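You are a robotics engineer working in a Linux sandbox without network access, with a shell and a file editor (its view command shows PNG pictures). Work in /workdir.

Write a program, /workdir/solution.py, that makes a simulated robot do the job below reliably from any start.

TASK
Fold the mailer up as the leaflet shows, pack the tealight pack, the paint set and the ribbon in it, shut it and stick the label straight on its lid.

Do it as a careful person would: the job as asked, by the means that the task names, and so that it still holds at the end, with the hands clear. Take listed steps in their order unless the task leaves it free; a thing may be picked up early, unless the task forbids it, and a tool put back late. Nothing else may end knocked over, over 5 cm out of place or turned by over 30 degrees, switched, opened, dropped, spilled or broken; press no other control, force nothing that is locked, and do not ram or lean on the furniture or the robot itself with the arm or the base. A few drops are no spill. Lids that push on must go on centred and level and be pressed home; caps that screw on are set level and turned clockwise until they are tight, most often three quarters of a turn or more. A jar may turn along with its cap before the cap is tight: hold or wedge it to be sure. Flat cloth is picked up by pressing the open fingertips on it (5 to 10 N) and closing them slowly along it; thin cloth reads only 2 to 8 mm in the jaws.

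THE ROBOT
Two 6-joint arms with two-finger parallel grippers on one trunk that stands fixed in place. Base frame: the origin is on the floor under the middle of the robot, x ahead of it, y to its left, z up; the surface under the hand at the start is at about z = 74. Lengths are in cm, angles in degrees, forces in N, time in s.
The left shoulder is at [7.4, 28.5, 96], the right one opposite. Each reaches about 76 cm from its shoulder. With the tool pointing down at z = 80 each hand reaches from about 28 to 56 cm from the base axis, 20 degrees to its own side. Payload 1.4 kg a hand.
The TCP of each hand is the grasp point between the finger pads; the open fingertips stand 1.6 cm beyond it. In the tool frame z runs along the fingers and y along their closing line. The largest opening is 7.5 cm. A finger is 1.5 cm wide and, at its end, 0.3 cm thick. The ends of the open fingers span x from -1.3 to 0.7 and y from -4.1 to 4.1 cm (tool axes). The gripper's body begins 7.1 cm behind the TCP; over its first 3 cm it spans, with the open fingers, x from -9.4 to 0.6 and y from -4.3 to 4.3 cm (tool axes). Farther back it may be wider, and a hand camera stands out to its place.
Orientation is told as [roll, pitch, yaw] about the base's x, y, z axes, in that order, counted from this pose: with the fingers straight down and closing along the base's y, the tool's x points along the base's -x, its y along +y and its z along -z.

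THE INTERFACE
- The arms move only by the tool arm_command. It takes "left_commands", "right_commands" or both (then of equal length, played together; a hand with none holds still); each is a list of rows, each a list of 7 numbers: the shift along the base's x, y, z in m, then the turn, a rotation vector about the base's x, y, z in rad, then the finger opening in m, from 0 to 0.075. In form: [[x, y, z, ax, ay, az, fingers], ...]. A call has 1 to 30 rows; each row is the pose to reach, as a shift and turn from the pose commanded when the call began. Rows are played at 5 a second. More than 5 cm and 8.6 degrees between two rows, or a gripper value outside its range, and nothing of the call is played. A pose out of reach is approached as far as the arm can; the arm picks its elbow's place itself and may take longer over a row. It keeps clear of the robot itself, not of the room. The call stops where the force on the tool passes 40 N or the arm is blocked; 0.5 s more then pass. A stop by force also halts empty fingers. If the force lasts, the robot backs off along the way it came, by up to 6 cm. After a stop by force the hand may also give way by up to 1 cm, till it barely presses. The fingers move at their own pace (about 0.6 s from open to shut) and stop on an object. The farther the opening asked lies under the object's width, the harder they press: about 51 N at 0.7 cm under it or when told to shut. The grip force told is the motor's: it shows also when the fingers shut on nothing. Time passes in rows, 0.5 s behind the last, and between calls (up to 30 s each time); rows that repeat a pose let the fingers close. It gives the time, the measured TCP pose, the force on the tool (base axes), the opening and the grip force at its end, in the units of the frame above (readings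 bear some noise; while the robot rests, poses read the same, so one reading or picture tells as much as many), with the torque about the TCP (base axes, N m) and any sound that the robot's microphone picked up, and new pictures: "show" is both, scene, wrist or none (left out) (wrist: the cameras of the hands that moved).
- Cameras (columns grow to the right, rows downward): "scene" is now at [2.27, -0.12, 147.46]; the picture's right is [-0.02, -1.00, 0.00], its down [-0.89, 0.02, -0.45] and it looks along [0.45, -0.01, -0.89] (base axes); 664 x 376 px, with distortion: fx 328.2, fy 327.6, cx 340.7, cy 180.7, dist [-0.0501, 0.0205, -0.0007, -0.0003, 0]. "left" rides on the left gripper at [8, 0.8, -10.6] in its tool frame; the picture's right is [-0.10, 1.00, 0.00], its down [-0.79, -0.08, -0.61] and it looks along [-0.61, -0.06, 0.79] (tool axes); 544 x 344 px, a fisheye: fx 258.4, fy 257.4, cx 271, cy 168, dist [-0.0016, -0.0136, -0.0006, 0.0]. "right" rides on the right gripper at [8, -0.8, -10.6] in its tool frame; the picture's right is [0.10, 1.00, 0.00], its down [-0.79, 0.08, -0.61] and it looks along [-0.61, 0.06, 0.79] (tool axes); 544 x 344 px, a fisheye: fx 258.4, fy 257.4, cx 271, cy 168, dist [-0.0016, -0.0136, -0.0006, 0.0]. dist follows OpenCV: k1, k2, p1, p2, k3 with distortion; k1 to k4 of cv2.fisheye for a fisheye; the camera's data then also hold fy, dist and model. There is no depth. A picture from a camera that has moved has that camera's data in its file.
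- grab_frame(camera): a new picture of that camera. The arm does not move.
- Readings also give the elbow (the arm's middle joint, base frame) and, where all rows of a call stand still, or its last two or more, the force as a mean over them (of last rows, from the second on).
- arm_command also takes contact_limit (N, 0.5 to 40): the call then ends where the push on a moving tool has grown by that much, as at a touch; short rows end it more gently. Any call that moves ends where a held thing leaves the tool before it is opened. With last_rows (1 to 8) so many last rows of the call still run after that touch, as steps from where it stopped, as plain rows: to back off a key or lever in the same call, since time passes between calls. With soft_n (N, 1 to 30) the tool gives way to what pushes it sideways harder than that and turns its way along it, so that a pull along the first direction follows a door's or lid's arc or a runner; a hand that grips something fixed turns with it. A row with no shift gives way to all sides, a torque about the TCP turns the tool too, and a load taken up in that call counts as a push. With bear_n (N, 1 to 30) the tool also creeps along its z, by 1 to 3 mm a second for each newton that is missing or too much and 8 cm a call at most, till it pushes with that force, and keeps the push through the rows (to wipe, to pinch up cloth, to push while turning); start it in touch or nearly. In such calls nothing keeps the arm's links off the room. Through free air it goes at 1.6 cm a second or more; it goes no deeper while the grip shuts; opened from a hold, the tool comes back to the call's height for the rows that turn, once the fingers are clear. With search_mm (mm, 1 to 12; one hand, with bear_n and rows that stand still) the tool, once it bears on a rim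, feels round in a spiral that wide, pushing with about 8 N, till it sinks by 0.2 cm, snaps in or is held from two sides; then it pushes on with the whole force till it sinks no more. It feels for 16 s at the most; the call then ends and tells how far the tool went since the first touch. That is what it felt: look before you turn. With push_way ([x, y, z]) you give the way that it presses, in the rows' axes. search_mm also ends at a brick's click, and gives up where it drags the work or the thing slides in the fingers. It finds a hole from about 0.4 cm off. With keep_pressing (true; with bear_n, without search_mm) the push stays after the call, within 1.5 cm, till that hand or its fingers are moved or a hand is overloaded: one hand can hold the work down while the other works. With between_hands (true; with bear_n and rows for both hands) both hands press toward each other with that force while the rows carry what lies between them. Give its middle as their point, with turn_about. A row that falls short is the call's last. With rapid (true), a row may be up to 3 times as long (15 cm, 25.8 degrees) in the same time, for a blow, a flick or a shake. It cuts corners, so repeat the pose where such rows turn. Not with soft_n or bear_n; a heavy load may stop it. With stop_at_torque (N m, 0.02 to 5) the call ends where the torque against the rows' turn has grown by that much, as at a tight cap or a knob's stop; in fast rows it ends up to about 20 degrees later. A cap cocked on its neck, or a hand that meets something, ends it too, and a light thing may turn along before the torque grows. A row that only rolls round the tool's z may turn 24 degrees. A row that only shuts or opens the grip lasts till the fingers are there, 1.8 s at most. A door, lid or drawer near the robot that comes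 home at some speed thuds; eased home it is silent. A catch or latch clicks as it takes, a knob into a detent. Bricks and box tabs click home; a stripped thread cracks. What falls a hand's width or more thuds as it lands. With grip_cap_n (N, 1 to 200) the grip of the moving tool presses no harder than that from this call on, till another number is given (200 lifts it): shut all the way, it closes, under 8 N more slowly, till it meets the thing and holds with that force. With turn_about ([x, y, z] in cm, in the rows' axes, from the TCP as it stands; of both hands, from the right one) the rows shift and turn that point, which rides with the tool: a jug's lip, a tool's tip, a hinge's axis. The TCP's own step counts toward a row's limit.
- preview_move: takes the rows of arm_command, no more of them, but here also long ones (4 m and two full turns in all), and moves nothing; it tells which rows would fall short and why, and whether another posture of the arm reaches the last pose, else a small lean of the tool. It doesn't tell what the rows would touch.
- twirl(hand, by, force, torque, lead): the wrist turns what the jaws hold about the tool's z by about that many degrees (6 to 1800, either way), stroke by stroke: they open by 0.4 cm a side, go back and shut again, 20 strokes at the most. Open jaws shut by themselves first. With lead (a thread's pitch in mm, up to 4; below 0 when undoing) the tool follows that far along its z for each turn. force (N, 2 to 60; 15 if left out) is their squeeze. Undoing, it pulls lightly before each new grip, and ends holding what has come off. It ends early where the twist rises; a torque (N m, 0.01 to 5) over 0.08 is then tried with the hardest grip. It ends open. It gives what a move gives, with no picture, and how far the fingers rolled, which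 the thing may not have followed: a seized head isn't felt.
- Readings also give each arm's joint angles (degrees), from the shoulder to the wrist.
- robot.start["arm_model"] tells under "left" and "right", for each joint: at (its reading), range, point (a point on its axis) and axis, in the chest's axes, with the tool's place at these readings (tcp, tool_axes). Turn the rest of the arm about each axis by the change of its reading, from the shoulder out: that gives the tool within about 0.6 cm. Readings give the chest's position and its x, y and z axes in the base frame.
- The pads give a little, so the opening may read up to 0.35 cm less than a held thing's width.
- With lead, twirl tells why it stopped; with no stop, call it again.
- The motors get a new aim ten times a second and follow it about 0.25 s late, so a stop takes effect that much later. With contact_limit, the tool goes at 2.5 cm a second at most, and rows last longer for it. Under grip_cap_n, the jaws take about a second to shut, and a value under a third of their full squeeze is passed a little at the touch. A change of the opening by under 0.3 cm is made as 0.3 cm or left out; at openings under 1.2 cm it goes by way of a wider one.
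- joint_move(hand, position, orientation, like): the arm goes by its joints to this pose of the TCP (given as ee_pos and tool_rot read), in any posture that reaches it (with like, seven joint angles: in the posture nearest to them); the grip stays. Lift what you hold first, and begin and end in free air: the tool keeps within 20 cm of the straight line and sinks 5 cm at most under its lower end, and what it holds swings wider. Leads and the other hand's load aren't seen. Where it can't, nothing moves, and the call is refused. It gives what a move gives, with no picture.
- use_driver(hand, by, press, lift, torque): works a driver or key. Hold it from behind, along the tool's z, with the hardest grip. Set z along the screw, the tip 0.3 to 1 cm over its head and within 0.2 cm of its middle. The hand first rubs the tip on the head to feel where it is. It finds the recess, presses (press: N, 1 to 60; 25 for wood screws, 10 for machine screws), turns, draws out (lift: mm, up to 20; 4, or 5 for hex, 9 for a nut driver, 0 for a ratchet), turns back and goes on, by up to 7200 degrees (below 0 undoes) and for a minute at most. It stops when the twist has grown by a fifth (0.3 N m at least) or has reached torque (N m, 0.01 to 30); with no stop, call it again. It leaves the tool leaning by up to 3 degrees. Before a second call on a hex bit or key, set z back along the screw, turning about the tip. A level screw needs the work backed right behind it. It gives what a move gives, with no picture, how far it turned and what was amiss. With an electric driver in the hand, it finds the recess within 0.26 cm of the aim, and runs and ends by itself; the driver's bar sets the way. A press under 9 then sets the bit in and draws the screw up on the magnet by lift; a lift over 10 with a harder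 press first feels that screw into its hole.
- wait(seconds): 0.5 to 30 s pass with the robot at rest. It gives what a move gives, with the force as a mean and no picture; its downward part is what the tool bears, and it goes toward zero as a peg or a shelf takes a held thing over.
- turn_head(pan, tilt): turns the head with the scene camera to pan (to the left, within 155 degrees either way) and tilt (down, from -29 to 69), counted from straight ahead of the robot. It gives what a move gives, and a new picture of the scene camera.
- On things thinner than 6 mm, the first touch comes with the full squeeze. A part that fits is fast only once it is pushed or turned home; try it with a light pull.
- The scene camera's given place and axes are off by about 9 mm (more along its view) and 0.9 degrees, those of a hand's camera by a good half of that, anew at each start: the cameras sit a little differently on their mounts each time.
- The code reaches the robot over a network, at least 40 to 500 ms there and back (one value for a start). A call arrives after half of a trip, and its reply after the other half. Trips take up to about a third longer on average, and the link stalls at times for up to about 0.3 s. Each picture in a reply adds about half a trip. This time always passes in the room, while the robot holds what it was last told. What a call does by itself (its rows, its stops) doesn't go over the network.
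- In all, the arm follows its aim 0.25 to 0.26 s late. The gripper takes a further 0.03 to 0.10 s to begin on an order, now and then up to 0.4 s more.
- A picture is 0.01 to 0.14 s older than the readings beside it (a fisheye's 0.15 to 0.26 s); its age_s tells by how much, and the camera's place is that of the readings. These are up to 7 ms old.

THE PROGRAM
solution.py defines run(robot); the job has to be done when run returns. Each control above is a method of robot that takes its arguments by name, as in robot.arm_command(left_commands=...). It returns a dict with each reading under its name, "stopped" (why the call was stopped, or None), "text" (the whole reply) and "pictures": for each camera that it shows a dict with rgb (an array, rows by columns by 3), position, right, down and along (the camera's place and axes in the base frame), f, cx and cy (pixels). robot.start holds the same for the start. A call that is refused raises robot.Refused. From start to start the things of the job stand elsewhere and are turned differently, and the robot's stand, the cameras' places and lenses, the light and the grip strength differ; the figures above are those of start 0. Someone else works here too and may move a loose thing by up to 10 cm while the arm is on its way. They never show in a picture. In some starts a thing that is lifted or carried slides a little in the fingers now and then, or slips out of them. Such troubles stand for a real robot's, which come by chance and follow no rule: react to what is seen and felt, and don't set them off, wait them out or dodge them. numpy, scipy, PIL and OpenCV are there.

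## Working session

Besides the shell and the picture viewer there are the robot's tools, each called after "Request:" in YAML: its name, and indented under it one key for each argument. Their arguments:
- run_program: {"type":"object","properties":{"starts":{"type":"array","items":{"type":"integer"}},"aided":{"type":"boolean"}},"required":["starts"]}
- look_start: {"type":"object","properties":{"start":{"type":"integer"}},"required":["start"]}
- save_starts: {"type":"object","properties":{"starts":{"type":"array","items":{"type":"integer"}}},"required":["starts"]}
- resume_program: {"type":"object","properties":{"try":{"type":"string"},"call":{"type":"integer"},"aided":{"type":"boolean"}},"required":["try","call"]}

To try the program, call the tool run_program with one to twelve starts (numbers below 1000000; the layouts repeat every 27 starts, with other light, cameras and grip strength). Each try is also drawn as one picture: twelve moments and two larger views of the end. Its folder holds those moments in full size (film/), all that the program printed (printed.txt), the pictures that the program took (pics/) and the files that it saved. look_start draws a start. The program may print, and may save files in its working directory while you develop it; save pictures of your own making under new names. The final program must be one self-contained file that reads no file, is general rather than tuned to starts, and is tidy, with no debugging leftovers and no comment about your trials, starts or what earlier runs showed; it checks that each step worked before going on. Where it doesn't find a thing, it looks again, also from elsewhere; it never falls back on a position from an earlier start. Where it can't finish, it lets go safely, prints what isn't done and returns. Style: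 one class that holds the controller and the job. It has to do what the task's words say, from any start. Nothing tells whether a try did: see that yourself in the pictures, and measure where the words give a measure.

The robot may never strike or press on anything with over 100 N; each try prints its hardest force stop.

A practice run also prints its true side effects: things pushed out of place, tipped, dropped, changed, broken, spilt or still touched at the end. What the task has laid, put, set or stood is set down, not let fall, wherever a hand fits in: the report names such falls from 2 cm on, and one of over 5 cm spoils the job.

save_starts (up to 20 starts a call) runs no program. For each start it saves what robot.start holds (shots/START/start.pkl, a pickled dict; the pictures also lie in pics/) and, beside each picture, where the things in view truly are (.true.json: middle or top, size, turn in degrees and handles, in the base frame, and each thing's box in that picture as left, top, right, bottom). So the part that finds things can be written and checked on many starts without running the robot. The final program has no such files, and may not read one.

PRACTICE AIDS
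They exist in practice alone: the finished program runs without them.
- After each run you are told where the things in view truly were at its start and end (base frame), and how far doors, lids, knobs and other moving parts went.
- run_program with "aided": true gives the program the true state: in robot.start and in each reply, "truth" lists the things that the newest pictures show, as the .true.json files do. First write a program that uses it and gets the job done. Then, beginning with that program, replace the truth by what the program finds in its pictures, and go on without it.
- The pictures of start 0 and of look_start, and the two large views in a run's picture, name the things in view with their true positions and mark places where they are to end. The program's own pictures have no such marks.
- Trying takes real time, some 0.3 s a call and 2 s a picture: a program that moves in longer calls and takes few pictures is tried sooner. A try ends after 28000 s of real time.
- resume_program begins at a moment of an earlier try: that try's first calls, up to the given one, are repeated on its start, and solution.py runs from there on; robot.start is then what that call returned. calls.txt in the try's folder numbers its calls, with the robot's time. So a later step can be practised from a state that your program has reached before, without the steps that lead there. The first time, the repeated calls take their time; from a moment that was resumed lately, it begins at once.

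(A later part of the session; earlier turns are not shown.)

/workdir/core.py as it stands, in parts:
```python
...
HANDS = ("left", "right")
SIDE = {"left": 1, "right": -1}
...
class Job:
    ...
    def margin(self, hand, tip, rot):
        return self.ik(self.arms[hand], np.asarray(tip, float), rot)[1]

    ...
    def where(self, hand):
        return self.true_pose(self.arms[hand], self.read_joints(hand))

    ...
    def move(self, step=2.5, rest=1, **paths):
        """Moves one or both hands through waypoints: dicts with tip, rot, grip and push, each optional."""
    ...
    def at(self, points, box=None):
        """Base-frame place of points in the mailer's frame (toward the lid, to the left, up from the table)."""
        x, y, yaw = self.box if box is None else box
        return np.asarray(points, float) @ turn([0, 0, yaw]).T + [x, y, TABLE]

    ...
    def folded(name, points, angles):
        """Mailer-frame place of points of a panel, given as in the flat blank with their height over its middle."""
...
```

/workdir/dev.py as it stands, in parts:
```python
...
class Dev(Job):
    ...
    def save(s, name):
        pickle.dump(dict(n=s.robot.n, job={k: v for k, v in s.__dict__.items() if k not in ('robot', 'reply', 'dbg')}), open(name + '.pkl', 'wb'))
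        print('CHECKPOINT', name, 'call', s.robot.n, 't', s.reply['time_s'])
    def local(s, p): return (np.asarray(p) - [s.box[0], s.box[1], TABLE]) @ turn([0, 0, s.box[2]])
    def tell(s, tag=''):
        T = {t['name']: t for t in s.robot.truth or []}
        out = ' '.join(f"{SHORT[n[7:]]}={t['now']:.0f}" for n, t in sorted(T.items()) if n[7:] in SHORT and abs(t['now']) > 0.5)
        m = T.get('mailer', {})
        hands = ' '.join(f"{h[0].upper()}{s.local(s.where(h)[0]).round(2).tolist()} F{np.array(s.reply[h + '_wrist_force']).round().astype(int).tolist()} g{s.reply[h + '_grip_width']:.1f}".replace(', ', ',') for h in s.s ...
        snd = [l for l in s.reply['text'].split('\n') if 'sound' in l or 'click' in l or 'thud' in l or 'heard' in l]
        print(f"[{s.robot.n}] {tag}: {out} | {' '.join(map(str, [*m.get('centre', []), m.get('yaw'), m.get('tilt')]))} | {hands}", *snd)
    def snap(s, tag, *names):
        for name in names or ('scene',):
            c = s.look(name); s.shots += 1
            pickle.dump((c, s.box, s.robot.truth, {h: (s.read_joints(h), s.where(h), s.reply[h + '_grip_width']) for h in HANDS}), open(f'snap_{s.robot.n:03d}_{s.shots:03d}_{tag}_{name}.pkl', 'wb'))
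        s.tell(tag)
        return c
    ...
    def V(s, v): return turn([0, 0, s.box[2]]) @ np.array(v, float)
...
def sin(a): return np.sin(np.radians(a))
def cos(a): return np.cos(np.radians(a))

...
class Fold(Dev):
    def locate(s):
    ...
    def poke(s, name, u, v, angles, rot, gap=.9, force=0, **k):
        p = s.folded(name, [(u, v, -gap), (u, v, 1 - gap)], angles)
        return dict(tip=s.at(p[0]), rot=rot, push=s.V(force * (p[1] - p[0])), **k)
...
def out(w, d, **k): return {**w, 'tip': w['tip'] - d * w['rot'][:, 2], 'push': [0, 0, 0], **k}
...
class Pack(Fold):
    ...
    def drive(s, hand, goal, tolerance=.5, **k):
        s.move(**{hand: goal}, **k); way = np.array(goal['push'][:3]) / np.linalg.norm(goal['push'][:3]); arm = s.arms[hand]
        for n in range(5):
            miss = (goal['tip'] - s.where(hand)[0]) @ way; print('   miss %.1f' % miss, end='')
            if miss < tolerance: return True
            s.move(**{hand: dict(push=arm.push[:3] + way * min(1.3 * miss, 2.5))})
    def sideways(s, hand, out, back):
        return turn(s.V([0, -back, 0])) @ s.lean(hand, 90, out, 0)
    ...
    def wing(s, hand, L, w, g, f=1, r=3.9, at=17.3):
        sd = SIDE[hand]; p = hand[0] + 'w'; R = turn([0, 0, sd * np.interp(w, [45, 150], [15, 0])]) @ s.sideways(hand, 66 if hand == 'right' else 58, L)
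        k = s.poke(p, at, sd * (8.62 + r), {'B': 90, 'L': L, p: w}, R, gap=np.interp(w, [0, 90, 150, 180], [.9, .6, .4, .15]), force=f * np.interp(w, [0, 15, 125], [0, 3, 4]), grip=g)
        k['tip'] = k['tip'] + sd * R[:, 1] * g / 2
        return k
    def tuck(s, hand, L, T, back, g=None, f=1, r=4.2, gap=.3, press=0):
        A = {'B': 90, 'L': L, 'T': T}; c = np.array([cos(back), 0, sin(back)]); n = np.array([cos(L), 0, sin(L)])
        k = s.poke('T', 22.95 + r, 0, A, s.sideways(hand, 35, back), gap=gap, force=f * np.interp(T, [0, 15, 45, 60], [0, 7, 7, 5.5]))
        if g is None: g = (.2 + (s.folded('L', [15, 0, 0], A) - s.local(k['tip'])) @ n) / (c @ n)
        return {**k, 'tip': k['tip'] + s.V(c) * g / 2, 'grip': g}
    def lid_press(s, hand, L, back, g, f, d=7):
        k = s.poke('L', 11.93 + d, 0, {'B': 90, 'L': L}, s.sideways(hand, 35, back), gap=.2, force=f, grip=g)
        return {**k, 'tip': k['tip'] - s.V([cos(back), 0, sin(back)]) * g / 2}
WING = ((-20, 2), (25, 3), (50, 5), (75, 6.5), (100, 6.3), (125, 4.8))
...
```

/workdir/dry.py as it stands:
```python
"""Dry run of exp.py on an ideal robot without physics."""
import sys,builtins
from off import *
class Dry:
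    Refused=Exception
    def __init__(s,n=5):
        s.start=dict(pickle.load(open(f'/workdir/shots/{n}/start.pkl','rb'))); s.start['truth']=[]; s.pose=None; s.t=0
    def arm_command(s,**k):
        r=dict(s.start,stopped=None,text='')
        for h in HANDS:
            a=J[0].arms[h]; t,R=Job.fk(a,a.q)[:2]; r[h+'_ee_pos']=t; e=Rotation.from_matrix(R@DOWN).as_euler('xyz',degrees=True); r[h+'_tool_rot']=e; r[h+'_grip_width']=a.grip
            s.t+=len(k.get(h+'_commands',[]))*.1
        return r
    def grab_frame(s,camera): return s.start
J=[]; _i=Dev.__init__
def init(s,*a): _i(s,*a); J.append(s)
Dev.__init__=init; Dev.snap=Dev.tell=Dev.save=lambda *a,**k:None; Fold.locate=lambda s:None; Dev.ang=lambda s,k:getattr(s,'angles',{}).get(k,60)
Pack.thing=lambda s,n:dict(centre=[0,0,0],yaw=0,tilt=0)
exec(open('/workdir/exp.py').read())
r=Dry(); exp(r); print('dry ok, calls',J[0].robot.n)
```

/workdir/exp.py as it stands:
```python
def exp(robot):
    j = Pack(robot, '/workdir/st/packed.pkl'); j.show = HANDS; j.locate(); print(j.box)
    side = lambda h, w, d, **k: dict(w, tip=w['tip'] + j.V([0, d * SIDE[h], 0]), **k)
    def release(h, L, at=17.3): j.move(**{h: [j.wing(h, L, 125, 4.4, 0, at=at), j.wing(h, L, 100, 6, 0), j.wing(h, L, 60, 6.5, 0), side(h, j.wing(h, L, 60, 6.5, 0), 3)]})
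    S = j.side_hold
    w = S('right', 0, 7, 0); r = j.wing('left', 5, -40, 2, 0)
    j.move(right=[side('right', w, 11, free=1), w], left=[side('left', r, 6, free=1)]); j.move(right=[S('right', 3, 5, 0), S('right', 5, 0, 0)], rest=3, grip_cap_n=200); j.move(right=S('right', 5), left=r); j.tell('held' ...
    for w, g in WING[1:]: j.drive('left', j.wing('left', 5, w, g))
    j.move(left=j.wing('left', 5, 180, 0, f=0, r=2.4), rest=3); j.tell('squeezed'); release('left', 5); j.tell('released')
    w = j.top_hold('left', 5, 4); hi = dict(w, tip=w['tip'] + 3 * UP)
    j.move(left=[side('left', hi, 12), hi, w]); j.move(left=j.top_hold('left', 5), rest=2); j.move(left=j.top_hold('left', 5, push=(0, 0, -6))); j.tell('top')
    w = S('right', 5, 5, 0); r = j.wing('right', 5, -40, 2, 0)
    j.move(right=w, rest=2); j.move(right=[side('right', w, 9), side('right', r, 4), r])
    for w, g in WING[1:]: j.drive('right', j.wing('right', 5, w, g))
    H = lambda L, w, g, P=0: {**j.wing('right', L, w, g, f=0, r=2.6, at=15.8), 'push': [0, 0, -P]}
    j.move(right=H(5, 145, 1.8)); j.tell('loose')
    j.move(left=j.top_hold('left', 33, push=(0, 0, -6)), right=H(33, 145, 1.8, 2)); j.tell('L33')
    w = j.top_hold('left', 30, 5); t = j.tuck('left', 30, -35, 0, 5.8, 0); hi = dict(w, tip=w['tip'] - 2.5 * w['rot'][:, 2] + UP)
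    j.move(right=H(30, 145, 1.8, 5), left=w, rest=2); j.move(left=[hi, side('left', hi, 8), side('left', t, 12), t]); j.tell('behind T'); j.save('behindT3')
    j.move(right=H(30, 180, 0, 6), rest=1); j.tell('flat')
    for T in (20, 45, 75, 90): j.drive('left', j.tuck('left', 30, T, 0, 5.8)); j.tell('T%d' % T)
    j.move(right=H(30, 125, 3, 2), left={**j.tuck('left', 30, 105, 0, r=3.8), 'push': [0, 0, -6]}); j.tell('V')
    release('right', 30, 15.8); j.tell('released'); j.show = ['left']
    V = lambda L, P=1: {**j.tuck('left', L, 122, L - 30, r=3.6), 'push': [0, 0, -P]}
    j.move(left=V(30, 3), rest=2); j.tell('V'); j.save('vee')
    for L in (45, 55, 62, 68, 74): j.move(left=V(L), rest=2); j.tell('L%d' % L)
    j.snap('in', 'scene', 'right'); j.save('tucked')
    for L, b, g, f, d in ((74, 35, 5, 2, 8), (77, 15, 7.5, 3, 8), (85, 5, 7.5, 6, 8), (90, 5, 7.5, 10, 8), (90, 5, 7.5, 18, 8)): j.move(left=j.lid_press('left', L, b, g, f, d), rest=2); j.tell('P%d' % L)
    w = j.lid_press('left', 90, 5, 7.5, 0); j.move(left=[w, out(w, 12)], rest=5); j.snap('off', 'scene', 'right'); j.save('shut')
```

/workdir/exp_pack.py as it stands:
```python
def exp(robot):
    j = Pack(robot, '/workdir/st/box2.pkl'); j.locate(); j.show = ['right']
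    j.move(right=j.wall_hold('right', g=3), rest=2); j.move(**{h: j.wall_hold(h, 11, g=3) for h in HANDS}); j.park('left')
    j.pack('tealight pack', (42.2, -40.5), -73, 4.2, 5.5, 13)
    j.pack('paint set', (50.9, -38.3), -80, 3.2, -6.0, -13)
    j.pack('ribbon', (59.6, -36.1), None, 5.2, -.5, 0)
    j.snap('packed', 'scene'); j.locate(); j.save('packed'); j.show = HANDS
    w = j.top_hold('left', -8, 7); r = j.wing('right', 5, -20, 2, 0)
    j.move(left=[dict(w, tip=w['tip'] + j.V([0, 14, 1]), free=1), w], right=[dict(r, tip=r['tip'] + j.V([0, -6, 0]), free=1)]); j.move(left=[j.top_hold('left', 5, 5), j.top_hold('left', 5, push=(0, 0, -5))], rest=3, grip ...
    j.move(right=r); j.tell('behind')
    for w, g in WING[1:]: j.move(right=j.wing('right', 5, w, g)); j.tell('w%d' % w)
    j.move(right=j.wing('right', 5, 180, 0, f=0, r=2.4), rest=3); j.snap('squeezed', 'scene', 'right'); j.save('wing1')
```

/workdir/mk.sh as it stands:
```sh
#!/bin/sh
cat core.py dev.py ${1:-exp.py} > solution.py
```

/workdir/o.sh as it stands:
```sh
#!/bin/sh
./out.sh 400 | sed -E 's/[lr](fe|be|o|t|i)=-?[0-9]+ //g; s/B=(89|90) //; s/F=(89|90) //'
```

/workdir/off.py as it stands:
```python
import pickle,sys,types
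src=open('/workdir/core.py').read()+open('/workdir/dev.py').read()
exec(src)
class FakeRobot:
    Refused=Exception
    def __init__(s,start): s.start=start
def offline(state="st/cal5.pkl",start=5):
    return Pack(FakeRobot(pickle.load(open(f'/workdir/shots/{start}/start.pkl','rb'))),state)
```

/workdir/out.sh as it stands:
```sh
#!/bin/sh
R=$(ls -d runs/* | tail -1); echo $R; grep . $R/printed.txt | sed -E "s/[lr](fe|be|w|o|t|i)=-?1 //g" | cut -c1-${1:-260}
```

Request:
resume_program:
  try: "048_start5"
  call: 290
  aided: true

```text
start 5: the program ran to its end; ended at 677 s after 48 calls; force stops 0; side effects: none; picture: runs/057_start5/film.png
truly, at the start (base frame, cm): mailer middle [42.6, -3.6, 74.1], turned -86.0 degrees; tealight pack middle [42.2, -40.5, 75.9], turned -73.0 degrees; mailer inside top [43.0, -3.6, 74.3], turned -86.0 degrees; paint set middle [50.9, -38.3, 75.9], turned -80.0 degrees; ribbon middle [59.6, -36.1, 75.8], turned -76.0 degrees; label middle [54.5, 31.0, 81.5], turned -90.0 degrees; mailer left front ear middle [33.0, 7.7, 74.1], turned to -0.0 degrees (shut 90.0, open 0.0); mailer front wall middle [33.8, -4.3, 74.1], turned to -0.0 degrees (shut 90.0, open 0.0); mailer left outer wall middle [41.6, 9.4, 74.1], turned to -0.0 degrees (shut 90.0, open 0.0); mailer left wall top middle [41.3, 12.8, 74.1], turned to 0.0 degrees (shut 90.0, open 0.0); mailer left inner wall middle [41.0, 16.3, 74.1], turned to 0.0 degrees (shut 90.0, open 0.0); mailer left back ear middle [50.3, 9.0, 74.1], turned to 0.0 degrees (shut 90.0, open 0.0); mailer right front ear middle [34.9, -16.2, 74.1], turned to -0.0 degrees (shut 90.0, open 0.0); mailer back wall middle [51.4, -2.9, 74.1], turned to -0.0 degrees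 (shut 90.0, open 0.0); mailer right outer wall middle [43.6, -16.6, 74.1], turned to -0.0 degrees (shut 90.0, open 0.0); mailer right wall top middle [43.8, -20.0, 74.1], turned to 0.0 degrees (shut 90.0, open 0.0)
truly, at the end (base frame, cm): mailer middle [44.2, -5.9, 74.1], turned -91.0 degrees; paint set middle [44.5, -11.7, 75.3], turned -1.0 degrees; ribbon middle [43.8, -6.2, 75.2], turned -69.0 degrees; label middle [54.5, 31.0, 81.5], turned -90.0 degrees; mailer right wall top middle [44.0, -15.4, 80.5], turned to 81.1 degrees (shut 90.0, open 0.0); mailer right lid wing middle [43.7, -14.1, 81.7], turned to 101.6 degrees (shut 90.0, open 0.0); mailer tuck flap middle [37.9, -5.8, 86.7], turned to 34.6 degrees (shut 90.0, open 0.0); mailer right outer wall middle [44.0, -15.7, 77.3], turned to 89.6 degrees (shut 90.0, open 0.0); mailer right inner wall middle [44.0, -15.0, 77.5], turned to 98.2 degrees (shut 90.0, open 0.0); mailer left lid wing middle [44.0, 2.7, 81.7], turned to 92.2 degrees (shut 90.0, open 0.0); mailer left wall top middle [44.3, 3.6, 80.5], turned to 87.1 degrees (shut 90.0, open 0.0); mailer lid middle [45.2, -5.9, 83.6], turned to 54.4 degrees (shut 90.0, open 0.0); mailer front wall middle [38.6, -5.8, 77.3], turned to 90.7 degrees (shut 90.0, open 0.0); mailer left outer wall middle [44.3, 4.0, 77.3], turned to 89.6 degrees (shut 90.0, open 0.0); mailer back wall middle [49.8, -6.0, 77.3], turned to 90.9 degrees (shut 90.0, open 0.0); project board middle [50.9, -38.3, 74.4], turned -76.0 degrees
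truly, parts that move: mailer left front ear turns from 90 (shut) to 0 (open) degrees: -0 at the start, -0 to -0 on the way, -0 at the end; mailer front wall turns from 90 (shut) to 0 (open) degrees: -0 at the start, -0 to 90.7 on the way, 90.7 at the end; mailer left outer wall turns from 90 (shut) to 0 (open) degrees: -0 at the start, -0 to 89.6 on the way, 89.6 at the end; mailer left wall top turns from 90 (shut) to 0 (open) degrees: 0 at the start, 0 to 87.2 on the way, 87.1 at the end; mailer left inner wall turns from 90 (shut) to 0 (open) degrees: 0 at the start, 0 to 92.2 on the way, 92.2 at the end; mailer left back ear turns from 90 (shut) to 0 (open) degrees: 0 at the start, 0 to 0 on the way, 0 at the end; mailer right front ear turns from 90 (shut) to 0 (open) degrees: -0 at the start, -0 to -0 on the way, -0 at the end; mailer back wall turns from 90 (shut) to 0 (open) degrees: -0 at the start, -0 to 91.2 on the way, 90.9 at the end
```

```bash
cd /workdir && ./o.sh | sed -E 's/( +miss -?[0-9.]+)+//'
```

```text
runs/057_start5
[40.37 -6.05 -0.57]
[293] held: B=91 L=3 rw=3 T=-1 | 40.4 -6.1 74.1 -91.0 0 | L[9.23,11.23,12.18] F[0,1,0] g2.1 R[5.11,-7.4,11.18] F[1,-1,7] g0.2
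[299] squeezed: lw=172 L=4 rw=3 T=-1 | 40.7 -6.1 74.1 -90.0 0 | L[4.75,6.34,12.22] F[-3,2,2] g0.5 R[5.28,-7.33,11.18] F[1,0,6] g0.2
[300] released: lw=92 L=4 rw=2 T=-1 | 40.8 -6.1 74.1 -91.0 0 | L[4.97,14.94,11.46] F[0,0,0] g6.5 R[5.29,-7.32,11.18] F[1,-1,6] g0.2
[303] top: B=91 lw=92 L=4 rw=2 T=-1 | 40.8 -6.0 74.1 -91.0 0 | L[4.69,4.07,15.92] F[0,0,8] g0.2 R[5.3,-7.33,11.17] F[1,-1,4] g0.2
[311] loose: B=91 lw=92 L=4 rw=144 | 40.8 -6.0 74.1 -91.0 0 | L[4.7,4.06,15.93] F[1,1,9] g0.2 R[4.62,-6.69,10.89] F[-2,0,2] g1.8
[312] L33: B=91 lw=92 L=31 rw=142 | 40.8 -6.1 74.1 -91.0 0 | L[0.07,4.04,14.47] F[0,1,6] g0.2 R[2.88,-6.83,9.5] F[1,-1,2] g1.8
[314] behind T: B=91 lw=92 L=28 rw=141 | 40.8 -6.1 74.1 -91.0 0 | L[3.51,-0.05,20.2] F[-1,1,0] g5.8 R[3.23,-7.02,9.4] F[1,0,2] g1.8
CHECKPOINT behindT3 call 314 t 639.3
[315] flat: B=91 lw=92 L=28 rw=172 | 41.3 -5.8 74.1 -94.0 0 | L[3.51,-0.05,20.2] F[0,0,-1] g5.8 R[3.9,-6.81,9.3] F[-1,-1,6] g0.4
[316] T20: B=91 lw=92 L=32 rw=172 T=13 | 40.2 -5.2 74.1 -91.0 0 | L[-0.29,0.61,18.13] F[7,1,4] g5.8 R[3.24,-6.23,9.16] F[-4,-1,6] g0.5
[317] T45: B=91 lw=92 L=32 rw=172 T=30 | 40.2 -5.2 74.1 -91.0 0 | L[-0.76,0.62,17.39] F[4,1,6] g5.8 R[3.23,-6.23,9.14] F[-5,-3,6] g0.5
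[318] T75: B=91 lw=92 L=32 rw=172 T=69 | 40.2 -5.2 74.2 -91.0 0 | L[-0.92,0.74,15.31] F[0,2,7] g5.8 R[3.24,-6.23,9.14] F[-3,-1,5] g0.5
[319] T90: B=91 lw=92 L=30 rw=172 T=95 | 40.6 -5.1 74.1 -93.0 0 | L[-0.46,0.93,13.77] F[-2,0,4] g5.8 R[3.46,-6.25,9.2] F[0,1,5] g0.4
[320] V: B=91 lw=92 L=43 rw=103 T=88 | 41.1 -5.2 74.1 -94.0 0 | L[-1.75,0.89,12.45] F[-1,1,4] g4.6 R[2.37,-7.84,8.63] F[1,0,-1] g3.0
[321] released: B=91 lw=92 L=44 rw=102 T=87 | 41.1 -5.2 74.1 -94.0 0 | L[-1.76,0.92,12.41] F[-2,0,4] g4.6 R[3.36,-15.01,11.3] F[-2,2,0] g6.6
STOP stopped in row 3 (left hand): the held thing left the tool; the commanded pose is now the measured one
[323] V: B=91 lw=92 L=51 rw=102 T=67 | 42.8 -5.8 74.1 -94.0 0 | L[-0.93,0.39,12.32] F[-4,2,5] g3.9
CHECKPOINT vee call 323 t 653.5
[324] L45: lw=92 L=61 rw=102 T=67 | 43.5 -5.8 74.1 -93.0 0 | L[-1.57,0.16,10.98] F[1,0,1] g3.9
[325] L55: lw=92 L=70 rw=102 T=65 | 43.5 -5.9 74.1 -93.0 0 | L[-2.24,0.15,9.55] F[0,0,1] g3.9
[326] L62: lw=92 L=75 rw=102 T=61 | 43.9 -5.9 74.1 -93.0 0 | L[-2.39,-0.01,8.8] F[0,1,2] g3.9
[327] L68: lw=92 L=80 rw=102 T=60 | 44.0 -6.0 74.1 -93.0 0 | L[-2.56,0.01,7.71] F[-1,0,1] g3.9
[328] L74: lw=92 L=84 rw=102 T=60 | 44.1 -6.0 74.1 -93.0 0 | L[-2.75,0.01,6.9] F[-1,0,2] g3.9
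[330] in: lw=92 L=84 rw=102 T=60 | 44.1 -6.0 74.1 -93.0 0 | L[-2.75,0.01,6.9] F[-1,0,2] g3.9
CHECKPOINT tucked call 330 t 661.5
[331] P74: B=91 lw=92 L=83 rw=102 T=48 | 43.7 -5.8 74.1 -91.0 0 | L[-4.16,0.35,6.52] F[0,0,1] g5.0
[332] P77: B=91 lw=92 L=86 rw=102 T=48 | 43.7 -5.8 74.1 -91.0 0 | L[-5.84,0.65,6.49] F[0,0,2] g7.5
[333] P85: B=91 lw=92 L=86 rw=102 T=39 | 43.7 -5.8 74.1 -91.0 0 | L[-5.92,0.68,6.79] F[-1,2,6] g7.5
[334] P90: B=91 lw=92 L=87 rw=102 T=27 | 43.7 -5.8 74.1 -91.0 0 | L[-5.99,0.66,6.5] F[-2,3,16] g7.5
[335] P90: B=91 lw=92 L=88 rw=102 T=17 | 43.7 -5.8 74.1 -91.0 0 | L[-6.23,0.96,6.09] F[-3,3,22] g7.5
[338] off: B=91 F=91 lw=92 L=54 rw=102 T=35 | 44.2 -5.9 74.1 -91.0 0 | L[-5.66,6.87,15.97] F[0,0,0] g7.5
CHECKPOINT shut call 338 t 675.9
```

```bash
cd /workdir && python3 - <<'E'
s=open('exp.py').read()
s=s.replace("packed.pkl","box2.pkl").replace("j.locate(); print(j.box)","j.locate(); print(j.box, [j.local(j.where(h)[0]) for h in HANDS], [a.grip for a in j.arms.values()])\n    j.move(**{h: dict(grip=3, push=[0, 0, 0]) for h in HANDS}, rest=2); j.move(**{h: [dict(tip=j.where(h)[0] - 8 * j.where(h)[1][:, 2]), dict(tip=j.at([-5, 24 * SIDE[h], 13]))] for h in HANDS}); j.tell('free'); j.locate()")
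s=s.replace("j.move(right=H(30, 125, 3, 2), left={**j.tuck('left', 30, 105, 0, r=3.8), 'push': [0, 0, -6]}); j.tell('V')","j.move(left=[{**j.tuck('left', 30, 105, 0, r=3.8), 'push': [0, 0, -6]}, {**j.tuck('left', 30, 122, 0, r=3.6), 'push': [0, 0, -3]}], rest=2); j.tell('V')")
s=s.replace("    release('right', 30, 15.8); j.tell('released'); j.show = ['left']\n","")
s=s.replace("j.move(left=V(30, 3), rest=2); j.tell('V'); j.save('vee')","j.move(left=V(30, 0)); release('right', 30, 15.8); j.tell('released'); j.show = ['left']; j.save('vee')")
open('exp.py','w').write(s)
E
python3 dry.py && ./mk.sh
```

```text
[40.43 -5.9  -0.57] [array([-13.72,  12.44,  19.85]), array([-19.21, -45.7 ,  27.59])] [np.float64(3.0), np.float64(0.0)]
   miss -0.0   miss -0.0   miss -0.0   miss 0.0   miss 0.0   miss -0.0   miss -0.0   miss 0.0   miss -0.0   miss 0.0   miss -0.0   miss 0.0   miss -0.0   miss 0.0dry ok, calls 285
```

Request:
resume_program:
  try: "040_start5"
  call: 240
  aided: true

```text
start 5: the program ran to its end; ended at 578 s after 50 calls; force stops 0; side effects: none; picture: runs/058_start5/film.png
truly, at the start (base frame, cm): mailer middle [42.6, -3.6, 74.1], turned -86.0 degrees; tealight pack middle [42.2, -40.5, 75.9], turned -73.0 degrees; mailer inside top [43.0, -3.6, 74.3], turned -86.0 degrees; paint set middle [50.9, -38.3, 75.9], turned -80.0 degrees; ribbon middle [59.6, -36.1, 75.8], turned -76.0 degrees; label middle [54.5, 31.0, 81.5], turned -90.0 degrees; mailer left front ear middle [33.0, 7.7, 74.1], turned to -0.0 degrees (shut 90.0, open 0.0); mailer front wall middle [33.8, -4.3, 74.1], turned to -0.0 degrees (shut 90.0, open 0.0); mailer left outer wall middle [41.6, 9.4, 74.1], turned to -0.0 degrees (shut 90.0, open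 0.0); mailer left wall top middle [41.3, 12.8, 74.1], turned to 0.0 degrees (shut 90.0, open 0.0); mailer left inner wall middle [41.0, 16.3, 74.1], turned to 0.0 degrees (shut 90.0, open 0.0); mailer left back ear middle [50.3, 9.0, 74.1], turned to 0.0 degrees (shut 90.0, open 0.0); mailer right front ear middle [34.9, -16.2, 74.1], turned to -0.0 degrees (shut 90.0, open 0.0); mailer back wall middle [51.4, -2.9, 74.1], turned to -0.0 degrees (shut 90.0, open 0.0); mailer right outer wall middle [43.6, -16.6, 74.1], turned to -0.0 degrees (shut 90.0, open 0.0); mailer right wall top middle [43.8, -20.0, 74.1], turned to 0.0 degrees (shut 90.0, open 0.0)
truly, at the end (base frame, cm): mailer middle [40.6, -5.8, 74.1], turned -94.0 degrees; tealight pack middle [42.2, -40.5, 75.9], turned -73.0 degrees; paint set middle [50.9, -38.3, 75.9], turned -80.0 degrees; ribbon middle [59.6, -36.1, 75.8], turned -76.0 degrees; label middle [54.5, 31.0, 81.5], turned -90.0 degrees; mailer right wall top middle [39.9, -15.3, 80.5], turned to 80.9 degrees (shut 90.0, open 0.0); mailer right outer wall middle [39.9, -15.6, 77.3], turned to 89.6 degrees (shut 90.0, open 0.0); mailer right inner wall middle [40.0, -14.9, 77.5], turned to 98.4 degrees (shut 90.0, open 0.0); mailer right lid wing middle [40.2, -14.0, 77.9], turned to 102.9 degrees (shut 90.0, open 0.0); mailer left wall top middle [41.4, 3.7, 80.5], turned to 87.1 degrees (shut 90.0, open 0.0); mailer left front ear middle [38.2, 3.9, 77.2], turned to 89.5 degrees (shut 90.0, open 0.0); mailer lid middle [40.7, -5.8, 80.2], turned to 91.5 degrees (shut 90.0, open 0.0); mailer left lid wing middle [41.4, 2.8, 77.9], turned to 92.1 degrees (shut 90.0, open 0.0); mailer left inner wall middle [41.3, 3.3, 77.4], turned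 to 92.2 degrees (shut 90.0, open 0.0); mailer left outer wall middle [41.4, 4.0, 77.3], turned to 89.6 degrees (shut 90.0, open 0.0); mailer front wall middle [35.0, -5.4, 77.3], turned to 89.4 degrees (shut 90.0, open 0.0)
truly, parts that move: mailer left front ear turns from 90 (shut) to 0 (open) degrees: -0 at the start, -0 to 89.5 on the way, 89.5 at the end; mailer front wall turns from 90 (shut) to 0 (open) degrees: -0 at the start, -0 to 89.5 on the way, 89.4 at the end; mailer left outer wall turns from 90 (shut) to 0 (open) degrees: -0 at the start, -0 to 89.6 on the way, 89.6 at the end; mailer left wall top turns from 90 (shut) to 0 (open) degrees: 0 at the start, 0 to 87.2 on the way, 87.1 at the end; mailer left inner wall turns from 90 (shut) to 0 (open) degrees: 0 at the start, 0 to 92.2 on the way, 92.2 at the end; mailer left back ear turns from 90 (shut) to 0 (open) degrees: 0 at the start, 0 to 0 on the way, 0 at the end; mailer right front ear turns from 90 (shut) to 0 (open) degrees: -0 at the start, -0 to 89.6 on the way, 89.5 at the end; mailer back wall turns from 90 (shut) to 0 (open) degrees: -0 at the start, -0 to 91.2 on the way, 91.2 at the end
```

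```bash
cd /workdir && ./o.sh | sed -E 's/( +miss -?[0-9.]+)+//'
```

```text
runs/058_start5
[40.4  -5.86 -0.57] [array([-0.1 ,  9.85,  0.88]), array([-0.26, -9.38,  2.07])] [np.float64(3.0), np.float64(0.0)]
[242] free: rw=8 | 40.4 -5.9 74.1 -91.0 0 | L[-5.15,23.92,13.12] F[0,-1,-1] g3.0 R[-4.75,-23.99,13.41] F[2,0,0] g3.0
[245] held: B=91 L=4 rw=3 T=-1 | 40.8 -6.1 74.1 -91.0 0 | L[9.3,11.17,12.15] F[-2,0,1] g2.1 R[5.37,-7.45,11.17] F[1,-1,5] g0.2
[251] squeezed: lw=172 L=4 rw=3 T=-1 | 40.8 -6.0 74.2 -90.0 0 | L[4.78,6.3,12.15] F[-2,3,3] g0.5 R[5.34,-7.41,11.16] F[2,0,4] g0.2
[252] released: lw=92 L=4 rw=2 T=-1 | 40.8 -6.0 74.1 -91.0 0 | L[5.28,14.77,11.58] F[0,0,0] g6.5 R[5.34,-7.41,11.16] F[0,-1,5] g0.2
[255] top: B=91 lw=92 L=4 rw=2 T=-1 | 40.9 -6.0 74.1 -91.0 0 | L[4.76,4.06,15.79] F[-2,0,6] g0.2 R[5.35,-7.41,11.16] F[1,0,4] g0.2
[263] loose: B=91 lw=92 L=4 rw=144 | 40.7 -5.9 74.1 -91.0 0 | L[4.67,4.1,15.79] F[0,1,6] g0.2 R[4.49,-6.62,11.02] F[-1,-2,1] g1.9
[264] L33: B=91 lw=92 L=31 rw=143 | 40.8 -6.0 74.1 -91.0 0 | L[0.11,4.03,14.35] F[-1,0,6] g0.2 R[2.97,-6.87,9.37] F[0,-1,0] g1.8
[266] behind T: B=91 lw=92 L=28 rw=140 | 40.7 -5.9 74.1 -91.0 0 | L[3.46,0.08,20.24] F[-2,0,-1] g5.7 R[3.06,-7.04,9.18] F[1,0,3] g1.8
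CHECKPOINT behindT3 call 266 t 540.2
[267] flat: B=91 lw=92 L=28 rw=172 | 41.0 -5.5 74.2 -94.0 0 | L[3.46,0.08,20.24] F[-2,1,-2] g5.7 R[3.57,-6.75,9.34] F[-1,-2,6] g0.4
[268] T20: B=91 lw=92 L=30 rw=172 T=13 | 40.2 -4.8 74.1 -92.0 0 | L[-0.09,0.78,18.25] F[6,1,5] g5.7 R[3.1,-6.1,9.23] F[-4,-2,5] g0.4
[269] T45: B=91 lw=92 L=31 rw=172 T=36 | 40.2 -4.8 74.1 -92.0 0 | L[-0.66,0.81,17.23] F[5,2,8] g5.7 R[3.1,-6.1,9.21] F[-4,-3,6] g0.4
[270] T75: B=91 lw=92 L=31 rw=172 T=70 | 40.2 -4.8 74.2 -92.0 0 | L[-0.66,0.93,15.45] F[-1,1,7] g5.7 R[3.11,-6.11,9.22] F[-2,-2,4] g0.4
[271] T90: B=91 lw=92 L=30 rw=172 T=97 | 40.5 -4.7 74.2 -93.0 0 | L[-0.45,1.19,13.79] F[-2,2,5] g5.8 R[3.29,-6.11,9.27] F[-2,1,7] g0.4
STOP stopped in row 6 (left hand): the held thing left the tool; the commanded pose is now the measured one
[273] V: B=91 lw=92 L=29 rw=172 T=119 | 40.7 -4.8 74.2 -94.0 0 | L[-0.1,0.81,13.14] F[-1,2,4] g3.9 R[3.44,-6.2,9.26] F[-2,0,8] g0.4
[275] released: B=91 lw=92 L=27 rw=122 T=117 | 41.0 -5.5 74.1 -94.0 0 | L[0.29,-0.05,13.48] F[-1,2,3] g3.9 R[3.04,-15.02,11.02] F[-1,0,0] g6.5
CHECKPOINT vee call 275 t 554.7
[276] L45: lw=92 L=42 rw=120 T=117 | 41.3 -5.8 74.1 -93.0 0 | L[-1.13,-0.34,11.96] F[0,0,3] g3.9
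[277] L55: lw=92 L=52 rw=117 T=116 | 41.6 -6.0 74.1 -93.0 0 | L[-1.8,-0.47,10.65] F[1,-1,2] g3.9
[278] L62: lw=92 L=59 rw=112 T=115 | 41.7 -6.0 74.1 -93.0 0 | L[-2.23,-0.46,9.56] F[0,0,3] g3.9
[279] L68: lw=92 L=65 rw=103 T=115 | 41.9 -6.1 74.1 -93.0 0 | L[-2.45,-0.51,8.69] F[0,0,3] g3.9
[280] L74: lw=92 L=72 rw=103 T=113 | 42.0 -6.1 74.1 -93.0 0 | L[-2.6,-0.49,7.59] F[0,0,2] g3.9
[282] in: lw=92 L=72 rw=103 T=113 | 42.0 -6.1 74.1 -93.0 0 | L[-2.6,-0.49,7.59] F[0,0,2] g3.9
CHECKPOINT tucked call 282 t 562.8
[283] P74: lw=92 L=78 rw=103 T=100 | 41.1 -6.0 74.1 -95.0 0 | L[-4.3,-0.2,7.03] F[0,0,2] g5.0
[284] P77: lw=92 L=84 rw=103 T=96 | 40.5 -5.7 74.1 -94.0 0 | L[-6.2,0.4,6.68] F[0,0,2] g7.5
[285] P85: lw=92 L=91 rw=103 T=88 | 40.2 -5.5 74.1 -94.0 0 | L[-6.7,0.65,6.18] F[-1,0,5] g7.5
[286] P90: lw=92 L=92 rw=103 T=88 | 40.2 -5.5 74.1 -94.0 0 | L[-6.71,0.64,5.99] F[-2,2,16] g7.4
[287] P90: lw=92 L=92 rw=103 T=88 | 40.2 -5.5 74.1 -94.0 0 | L[-6.99,0.88,5.7] F[-5,2,23] g7.4
[290] off: lw=92 L=92 rw=103 | 40.6 -5.8 74.1 -94.0 0 | L[-6.11,6.96,15.83] F[0,-1,-1] g7.5
CHECKPOINT shut call 290 t 577.2
```

```bash
cd /workdir && cp runs/054_start5/behindT2.pkl st/ && cp runs/058_start5/shut.pkl st/shut_empty.pkl && cat > exp.py <<'E'
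def exp(robot):
    j = Pack(robot, '/workdir/st/behindT2.pkl'); j.show = HANDS
    side = lambda h, w, d, **k: dict(w, tip=w['tip'] + j.V([0, d * SIDE[h], 0]), **k)
    def release(h, L): j.move(**{h: [j.wing(h, L, 125, 4.4, 0), j.wing(h, L, 100, 6, 0), j.wing(h, L, 60, 6.5, 0), side(h, j.wing(h, L, 60, 6.5, 0), 3)]})
    S = j.side_hold
    for T in (20, 45, 75, 90): j.drive('left', j.tuck('left', 30, T, 0, 5.8)); j.tell('T%d' % T)
    def V(L, T, P, r=3.2, back=None): return {**j.tuck('left', L, T, L - 30 if back is None else back, r=r), 'push': j.V([P * sin(L), 0, -P * cos(L)])}
    j.move(left=V(30, 100, 4), rest=2); j.tell('V')
    j.move(left=V(14, 100, 4, back=-12), right=S('right', 14, 0, 3), rest=2); j.tell('up')
    j.move(left=V(14, 100, 8, back=-12), right=S('right', 14, 0, 0), rest=2); j.tell('push')
    w = S('right', 14, 5, 0); r = j.wing('right', 14, -40, 2, 0)
    j.move(right=w, rest=2); j.move(right=[side('right', w, 9), side('right', r, 4), r]); j.tell('behind w')
    for w, g in WING[1:]: j.drive('right', j.wing('right', 14, w, g)); j.tell('w%d' % w)
    j.move(right=j.wing('right', 14, 180, 0, f=0, r=2.4), rest=3); j.tell('squeezed'); release('right', 14); j.tell('released'); j.show = ['left']
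    j.move(left=V(14, 120, 6, back=-12), rest=2); j.tell('V120')
    for L in (30, 45, 55, 62, 68, 74): j.move(left=V(L, 120, 1), rest=2); j.tell('L%d' % L)
    for L, b, g, f, d in ((74, 35, 5, 2, 8), (77, 15, 7.5, 3, 8), (85, 5, 7.5, 6, 8)): j.move(left=j.lid_press('left', L, b, g, f, d), rest=2); j.tell('P%d' % L)
    w = j.lid_press('left', 90, 5, 7.5, 0); j.move(left=[w, out(w, 12)], rest=5); j.snap('off', 'scene', 'right'); j.save('shut')
E
python3 dry.py && ./mk.sh
```

```text
   miss 0.0   miss -0.0   miss 0.0   miss 0.0   miss -0.0   miss -0.0   miss -0.0   miss -0.0   miss 0.0dry ok, calls 328
```

Request:
resume_program:
  try: "054_start5"
  call: 301
  aided: true

```text
start 5: the program ran to its end; ended at 664 s after 30 calls; force stops 0; side effects: none; picture: runs/059_start5/film.png
truly, at the start (base frame, cm): mailer middle [42.6, -3.6, 74.1], turned -86.0 degrees; tealight pack middle [42.2, -40.5, 75.9], turned -73.0 degrees; mailer inside top [43.0, -3.6, 74.3], turned -86.0 degrees; paint set middle [50.9, -38.3, 75.9], turned -80.0 degrees; ribbon middle [59.6, -36.1, 75.8], turned -76.0 degrees; label middle [54.5, 31.0, 81.5], turned -90.0 degrees; mailer left front ear middle [33.0, 7.7, 74.1], turned to -0.0 degrees (shut 90.0, open 0.0); mailer front wall middle [33.8, -4.3, 74.1], turned to -0.0 degrees (shut 90.0, open 0.0); mailer left outer wall middle [41.6, 9.4, 74.1], turned to -0.0 degrees (shut 90.0, open 0.0); mailer left wall top middle [41.3, 12.8, 74.1], turned to 0.0 degrees (shut 90.0, open 0.0); mailer left inner wall middle [41.0, 16.3, 74.1], turned to 0.0 degrees (shut 90.0, open 0.0); mailer left back ear middle [50.3, 9.0, 74.1], turned to 0.0 degrees (shut 90.0, open 0.0); mailer right front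 ear middle [34.9, -16.2, 74.1], turned to -0.0 degrees (shut 90.0, open 0.0); mailer back wall middle [51.4, -2.9, 74.1], turned to -0.0 degrees (shut 90.0, open 0.0); mailer right outer wall middle [43.6, -16.6, 74.1], turned to -0.0 degrees (shut 90.0, open 0.0); mailer right wall top middle [43.8, -20.0, 74.1], turned to 0.0 degrees (shut 90.0, open 0.0)
truly, at the end (base frame, cm): mailer middle [41.2, -6.0, 74.1], turned -101.0 degrees; mailer inside top [41.6, -6.1, 74.3], turned -101.0 degrees; paint set middle [40.6, -12.1, 75.3], turned -11.0 degrees; ribbon middle [41.0, -6.3, 75.2], turned -79.0 degrees; label middle [54.5, 31.0, 81.5], turned -90.0 degrees; mailer right lid wing middle [39.3, -16.8, 82.4], turned to -17.1 degrees (shut 90.0, open 0.0); mailer right wall top middle [39.3, -15.4, 80.4], turned to 94.8 degrees (shut 90.0, open 0.0); mailer right outer wall middle [39.2, -15.7, 77.3], turned to 89.6 degrees (shut 90.0, open 0.0); mailer tuck flap middle [36.0, -5.0, 80.2], turned to 100.8 degrees (shut 90.0, open 0.0); mailer right inner wall middle [39.4, -15.0, 77.3], turned to 84.6 degrees (shut 90.0, open 0.0); mailer left wall top middle [43.1, 3.3, 80.5], turned to 87.1 degrees (shut 90.0, open 0.0); mailer left lid wing middle [42.5, 2.5, 79.5], turned to 92.2 degrees (shut 90.0, open 0.0); mailer lid middle [41.4, -6.1, 81.7], turned to 75.5 degrees (shut 90.0, open 0.0); mailer front wall middle [35.6, -4.9, 77.3], turned to 89.2 degrees (shut 90.0, open 0.0); mailer left inner wall middle [43.0, 2.9, 77.4], turned to 92.2 degrees (shut 90.0, open 0.0); mailer left outer wall middle [43.1, 3.6, 77.3], turned to 89.6 degrees (shut 90.0, open 0.0)
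truly, parts that move: mailer left front ear turns from 90 (shut) to 0 (open) degrees: -0 at the start, -0 to -0 on the way, -0 at the end; mailer front wall turns from 90 (shut) to 0 (open) degrees: -0 at the start, -0 to 89.5 on the way, 89.2 at the end; mailer left outer wall turns from 90 (shut) to 0 (open) degrees: -0 at the start, -0 to 89.6 on the way, 89.6 at the end; mailer left wall top turns from 90 (shut) to 0 (open) degrees: 0 at the start, 0 to 87.2 on the way, 87.1 at the end; mailer left inner wall turns from 90 (shut) to 0 (open) degrees: 0 at the start, 0 to 92.2 on the way, 92.2 at the end; mailer left back ear turns from 90 (shut) to 0 (open) degrees: 0 at the start, 0 to 0 on the way, 0 at the end; mailer right front ear turns from 90 (shut) to 0 (open) degrees: -0 at the start, -0 to -0 on the way, -0 at the end; mailer back wall turns from 90 (shut) to 0 (open) degrees: -0 at the start, -0 to 91.2 on the way, 91.2 at the end
```

```bash
cd /workdir && ./o.sh | sed -E 's/( +miss -?[0-9.]+)+//'
```

```text
runs/059_start5
[302] T20: B=91 lw=92 L=30 rw=2 T=14 | 40.3 -5.8 74.1 -89.0 0 | L[0.17,0.51,18.27] F[7,-1,4] g5.9 R[3.0,-7.27,10.5] F[-4,-2,5] g0.2
[303] T45: B=91 lw=92 L=30 rw=2 T=35 | 40.3 -5.8 74.1 -89.0 0 | L[-0.37,0.53,17.38] F[4,0,7] g5.9 R[2.99,-7.27,10.49] F[-3,-3,5] g0.2
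[304] T75: B=91 lw=92 L=30 rw=2 T=72 | 40.3 -5.8 74.1 -89.0 0 | L[-0.4,0.6,15.5] F[0,1,7] g5.9 R[3.0,-7.27,10.49] F[-2,-2,4] g0.2
[305] T90: B=91 lw=92 L=30 rw=2 T=97 | 40.3 -5.8 74.2 -89.0 0 | L[0.15,0.73,14.35] F[-2,0,6] g5.9 R[3.02,-7.27,10.51] F[0,-1,4] g0.2
[306] V: B=91 lw=92 L=30 rw=2 T=101 | 40.6 -5.8 74.2 -90.0 0 | L[-0.57,0.68,14.07] F[-3,2,3] g3.9 R[3.18,-7.34,10.52] F[-1,-1,6] g0.2
[307] up: lw=92 L=19 rw=2 T=103 | 40.6 -5.8 74.5 -90.0 3 | L[1.97,0.55,15.41] F[-2,1,4] g3.8 R[4.81,-7.25,11.13] F[-3,-1,4] g0.2
[308] push: lw=92 L=16 rw=2 T=113 | 40.6 -5.8 74.3 -90.0 1 | L[2.14,0.69,14.83] F[0,-1,4] g3.7 R[4.7,-7.25,11.23] F[-2,-1,2] g0.2
[310] behind w: lw=92 L=16 rw=7 T=113 | 40.8 -5.7 74.1 -90.0 0 | L[2.03,0.73,14.7] F[-2,0,4] g3.8 R[8.47,-11.44,13.01] F[1,0,0] g2.0
[311] w25: B=91 lw=92 L=19 rw=20 T=112 | 40.9 -5.4 74.1 -94.0 0 | L[1.82,0.95,14.52] F[-2,0,4] g3.8 R[3.88,-12.25,11.85] F[2,1,1] g3.0
[312] w50: B=91 lw=92 L=21 rw=22 T=112 | 41.0 -5.1 74.1 -99.0 0 | L[1.73,1.16,14.38] F[-2,0,3] g3.8 R[3.67,-11.82,11.98] F[2,-2,0] g5.0
[313] w75: B=91 lw=92 L=23 rw=20 T=111 | 41.1 -4.7 74.1 -102.0 0 | L[1.62,1.41,14.31] F[-2,-1,3] g3.8 R[4.18,-10.53,12.26] F[0,-2,2] g6.5
[314] w100: B=91 lw=92 L=24 rw=15 T=110 | 41.3 -4.3 74.1 -104.0 0 | L[1.52,1.61,14.21] F[-1,0,4] g3.8 R[4.47,-8.55,12.64] F[0,-2,2] g6.2
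[315] w125: B=91 lw=92 L=24 rw=10 T=110 | 41.3 -4.3 74.1 -104.0 0 | L[1.51,1.62,14.2] F[-1,0,4] g3.8 R[4.53,-6.34,12.77] F[-1,0,0] g4.8
[316] squeezed: B=91 lw=92 L=24 rw=10 T=110 | 41.3 -4.3 74.1 -104.0 0 | L[1.5,1.62,14.18] F[-1,1,4] g3.8 R[4.36,-6.29,11.67] F[-1,-1,0] g0.0
[317] released: B=91 lw=92 L=26 rw=10 T=108 | 41.3 -4.4 74.1 -107.0 0 | L[1.39,1.59,14.15] F[-1,1,5] g3.8 R[4.61,-15.06,11.71] F[-1,1,0] g6.6
STOP stopped in row 3 (left hand): the held thing left the tool; the commanded pose is now the measured one
[319] V120: B=91 lw=92 L=27 rw=10 T=116 | 41.5 -4.7 74.1 -105.0 0 | L[1.62,1.23,13.87] F[-1,2,6] g3.5
[320] L30: B=91 lw=92 L=31 rw=7 T=115 | 41.7 -5.6 74.1 -104.0 0 | L[0.61,0.17,13.68] F[0,2,4] g3.5
[321] L45: B=91 lw=92 L=35 rw=5 T=123 | 41.7 -5.6 74.1 -104.0 0 | L[0.0,-0.01,12.87] F[0,1,4] g3.5
[322] L55: B=91 lw=92 L=39 rw=3 T=129 | 41.7 -5.6 74.1 -104.0 0 | L[-0.36,-0.2,12.05] F[1,0,4] g3.5
[323] L62: B=91 lw=92 L=46 T=130 | 41.8 -6.0 74.1 -104.0 0 | L[-0.92,-0.47,11.06] F[-1,1,4] g3.5
[324] L68: B=91 lw=92 L=52 rw=-3 T=129 | 41.9 -6.1 74.1 -103.0 0 | L[-1.33,-0.5,10.18] F[-1,2,5] g3.5
[325] L74: B=91 lw=92 L=59 rw=-6 T=129 | 42.0 -6.2 74.1 -103.0 0 | L[-1.65,-0.52,9.35] F[0,1,3] g3.5
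[326] P74: B=91 lw=92 L=66 rw=-12 T=104 | 41.7 -6.2 74.1 -102.0 0 | L[-3.21,-0.38,8.2] F[-1,0,2] g5.0
[327] P77: lw=92 L=74 rw=-17 T=102 | 41.3 -6.1 74.1 -102.0 0 | L[-4.98,-0.22,7.56] F[0,0,4] g7.5
[328] P85: lw=92 L=88 rw=-26 T=91 | 40.9 -5.9 74.1 -102.0 0 | L[-5.68,0.23,6.39] F[0,0,4] g7.5
[331] off: lw=92 L=76 rw=-17 T=101 | 41.2 -6.0 74.1 -101.0 0 | L[-6.01,7.02,15.38] F[-1,0,-1] g7.5
CHECKPOINT shut call 331 t 663.1
```

```bash
cd /workdir && cat > /tmp/r.py <<'E'
import sys; sys.path.insert(0,'/workdir')
from off import *
j=offline('st/packed.pkl')
def tuck(hand,L,T,back,out,g=None,r=4.2,gap=.3):
    A={'B':90,'L':L,'T':T}; c=np.array([cos(back),0,sin(back)]); n=np.array([cos(L),0,sin(L)])
    k=j.poke('T',22.95+r,0,A,j.sideways(hand,out,back),gap=gap)
    if g is None: g=(.2+(j.folded('L',[15,0,0],A)-j.local(k['tip']))@n)/(c@n)
    return j.margin(hand,k['tip']+j.V(c)*g/2,k['rot'])
for hand in HANDS:
  for box in ([38,-6,0],[41,-6,0],[41,0,0],[38,0,0]):
    j.box=np.array(box,float)
    for out_ in (35,45,55):
        print(hand,box,out_,' '.join('b%d:%4.1f/%4.1f'%(b,min(tuck(hand,8,T,b,out_,5.8) for T in (-35,0,30,60,90)),tuck(hand,8,110,b,out_)) for b in (-20,-10,0,10)), ' close %.1f'%min(tuck(hand,L,120,L-30,out_) for L in (30,50,74)))
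E
python3 /tmp/r.py
```

```text
left [38, -6, 0] 35 b-20:-5.0/ 2.3 b-10:-2.2/ 5.2 b0: 0.7/ 8.1 b10: 3.7/11.0  close 10.4
left [38, -6, 0] 45 b-20:-1.8/ 5.7 b-10: 0.8/ 8.5 b0: 3.6/11.3 b10: 6.5/14.1  close 8.8
left [38, -6, 0] 55 b-20: 1.7/ 8.2 b-10: 4.1/ 9.6 b0: 6.6/11.0 b10: 9.2/12.4  close 6.2
left [41, -6, 0] 35 b-20:-7.5/-0.2 b-10:-4.7/ 2.8 b0:-1.7/ 5.8 b10: 1.5/ 8.9  close 8.8
left [41, -6, 0] 45 b-20:-4.4/ 3.1 b-10:-1.7/ 6.0 b0: 1.1/ 8.9 b10: 4.1/11.8  close 10.0
left [41, -6, 0] 55 b-20:-1.0/ 6.6 b-10: 1.4/ 9.2 b0: 4.0/10.6 b10: 6.7/12.0  close 7.1
left [41, 0, 0] 35 b-20:-5.5/ 2.1 b-10:-2.5/ 5.3 b0: 0.7/ 8.6 b10: 4.0/11.9  close 8.4
left [41, 0, 0] 45 b-20:-2.9/ 4.9 b-10: 0.0/ 8.0 b0: 3.1/11.2 b10: 6.3/13.3  close 7.2
left [41, 0, 0] 55 b-20: 0.0/ 7.5 b-10: 2.7/ 8.5 b0: 5.5/ 9.6 b10: 8.5/10.7  close 6.0
left [38, 0, 0] 35 b-20:-2.8/ 4.8 b-10:-0.1/ 7.9 b0: 3.1/11.0 b10: 6.4/14.2  close 7.3
left [38, 0, 0] 45 b-20:-1.0/ 7.7 b-10: 2.7/10.7 b0: 5.6/12.2 b10: 8.7/13.6  close 6.0
left [38, 0, 0] 55 b-20: 2.9/ 7.6 b-10: 5.5/ 8.7 b0: 8.2/ 9.9 b10:10.4/11.1  close 4.8
right [38, -6, 0] 35 b-20:-4.8/ 3.8 b-10: 0.3/ 7.3 b0: 4.4/10.7 b10: 7.9/13.8  close 4.5
right [38, -6, 0] 45 b-20:-2.6/ 6.0 b-10: 3.1/ 9.4 b0: 6.3/11.1 b10: 9.7/12.1  close 3.6
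right [38, -6, 0] 55 b-20: 1.7/ 7.0 b-10: 5.3/ 7.8 b0: 8.3/ 8.5 b10: 9.0/ 9.4  close 3.4
right [41, -6, 0] 35 b-20:-4.7/ 1.9 b-10:-2.6/ 6.0 b0: 1.8/ 9.7 b10: 5.4/13.1  close 5.8
right [41, -6, 0] 45 b-20:-3.9/ 4.3 b-10: 0.1/ 8.2 b0: 3.7/10.9 b10: 7.2/11.9  close 5.1
right [41, -6, 0] 55 b-20:-2.8/ 6.9 b-10: 2.5/ 7.7 b0: 5.6/ 8.4 b10: 8.8/ 9.2  close 5.0
right [41, 0, 0] 35 b-20:-6.1/ 1.5 b-10:-3.1/ 4.8 b0: 0.2/ 8.2 b10: 3.6/11.6  close 8.3
right [41, 0, 0] 45 b-20:-3.5/ 4.3 b-10:-0.6/ 7.5 b0: 2.6/10.7 b10: 5.9/12.9  close 7.2
right [41, 0, 0] 55 b-20:-0.7/ 7.2 b-10: 2.1/ 8.2 b0: 5.0/ 9.3 b10: 8.0/10.4  close 6.5
right [38, 0, 0] 35 b-20:-3.5/ 4.2 b-10:-1.3/ 7.4 b0: 2.7/10.6 b10: 6.0/13.9  close 7.2
right [38, 0, 0] 45 b-20:-1.8/ 7.0 b-10: 2.1/10.1 b0: 5.1/11.9 b10: 8.3/13.2  close 5.9
right [38, 0, 0] 55 b-20: 2.1/ 7.3 b-10: 4.8/ 8.4 b0: 7.7/ 9.5 b10:10.0/10.7  close 5.3
```

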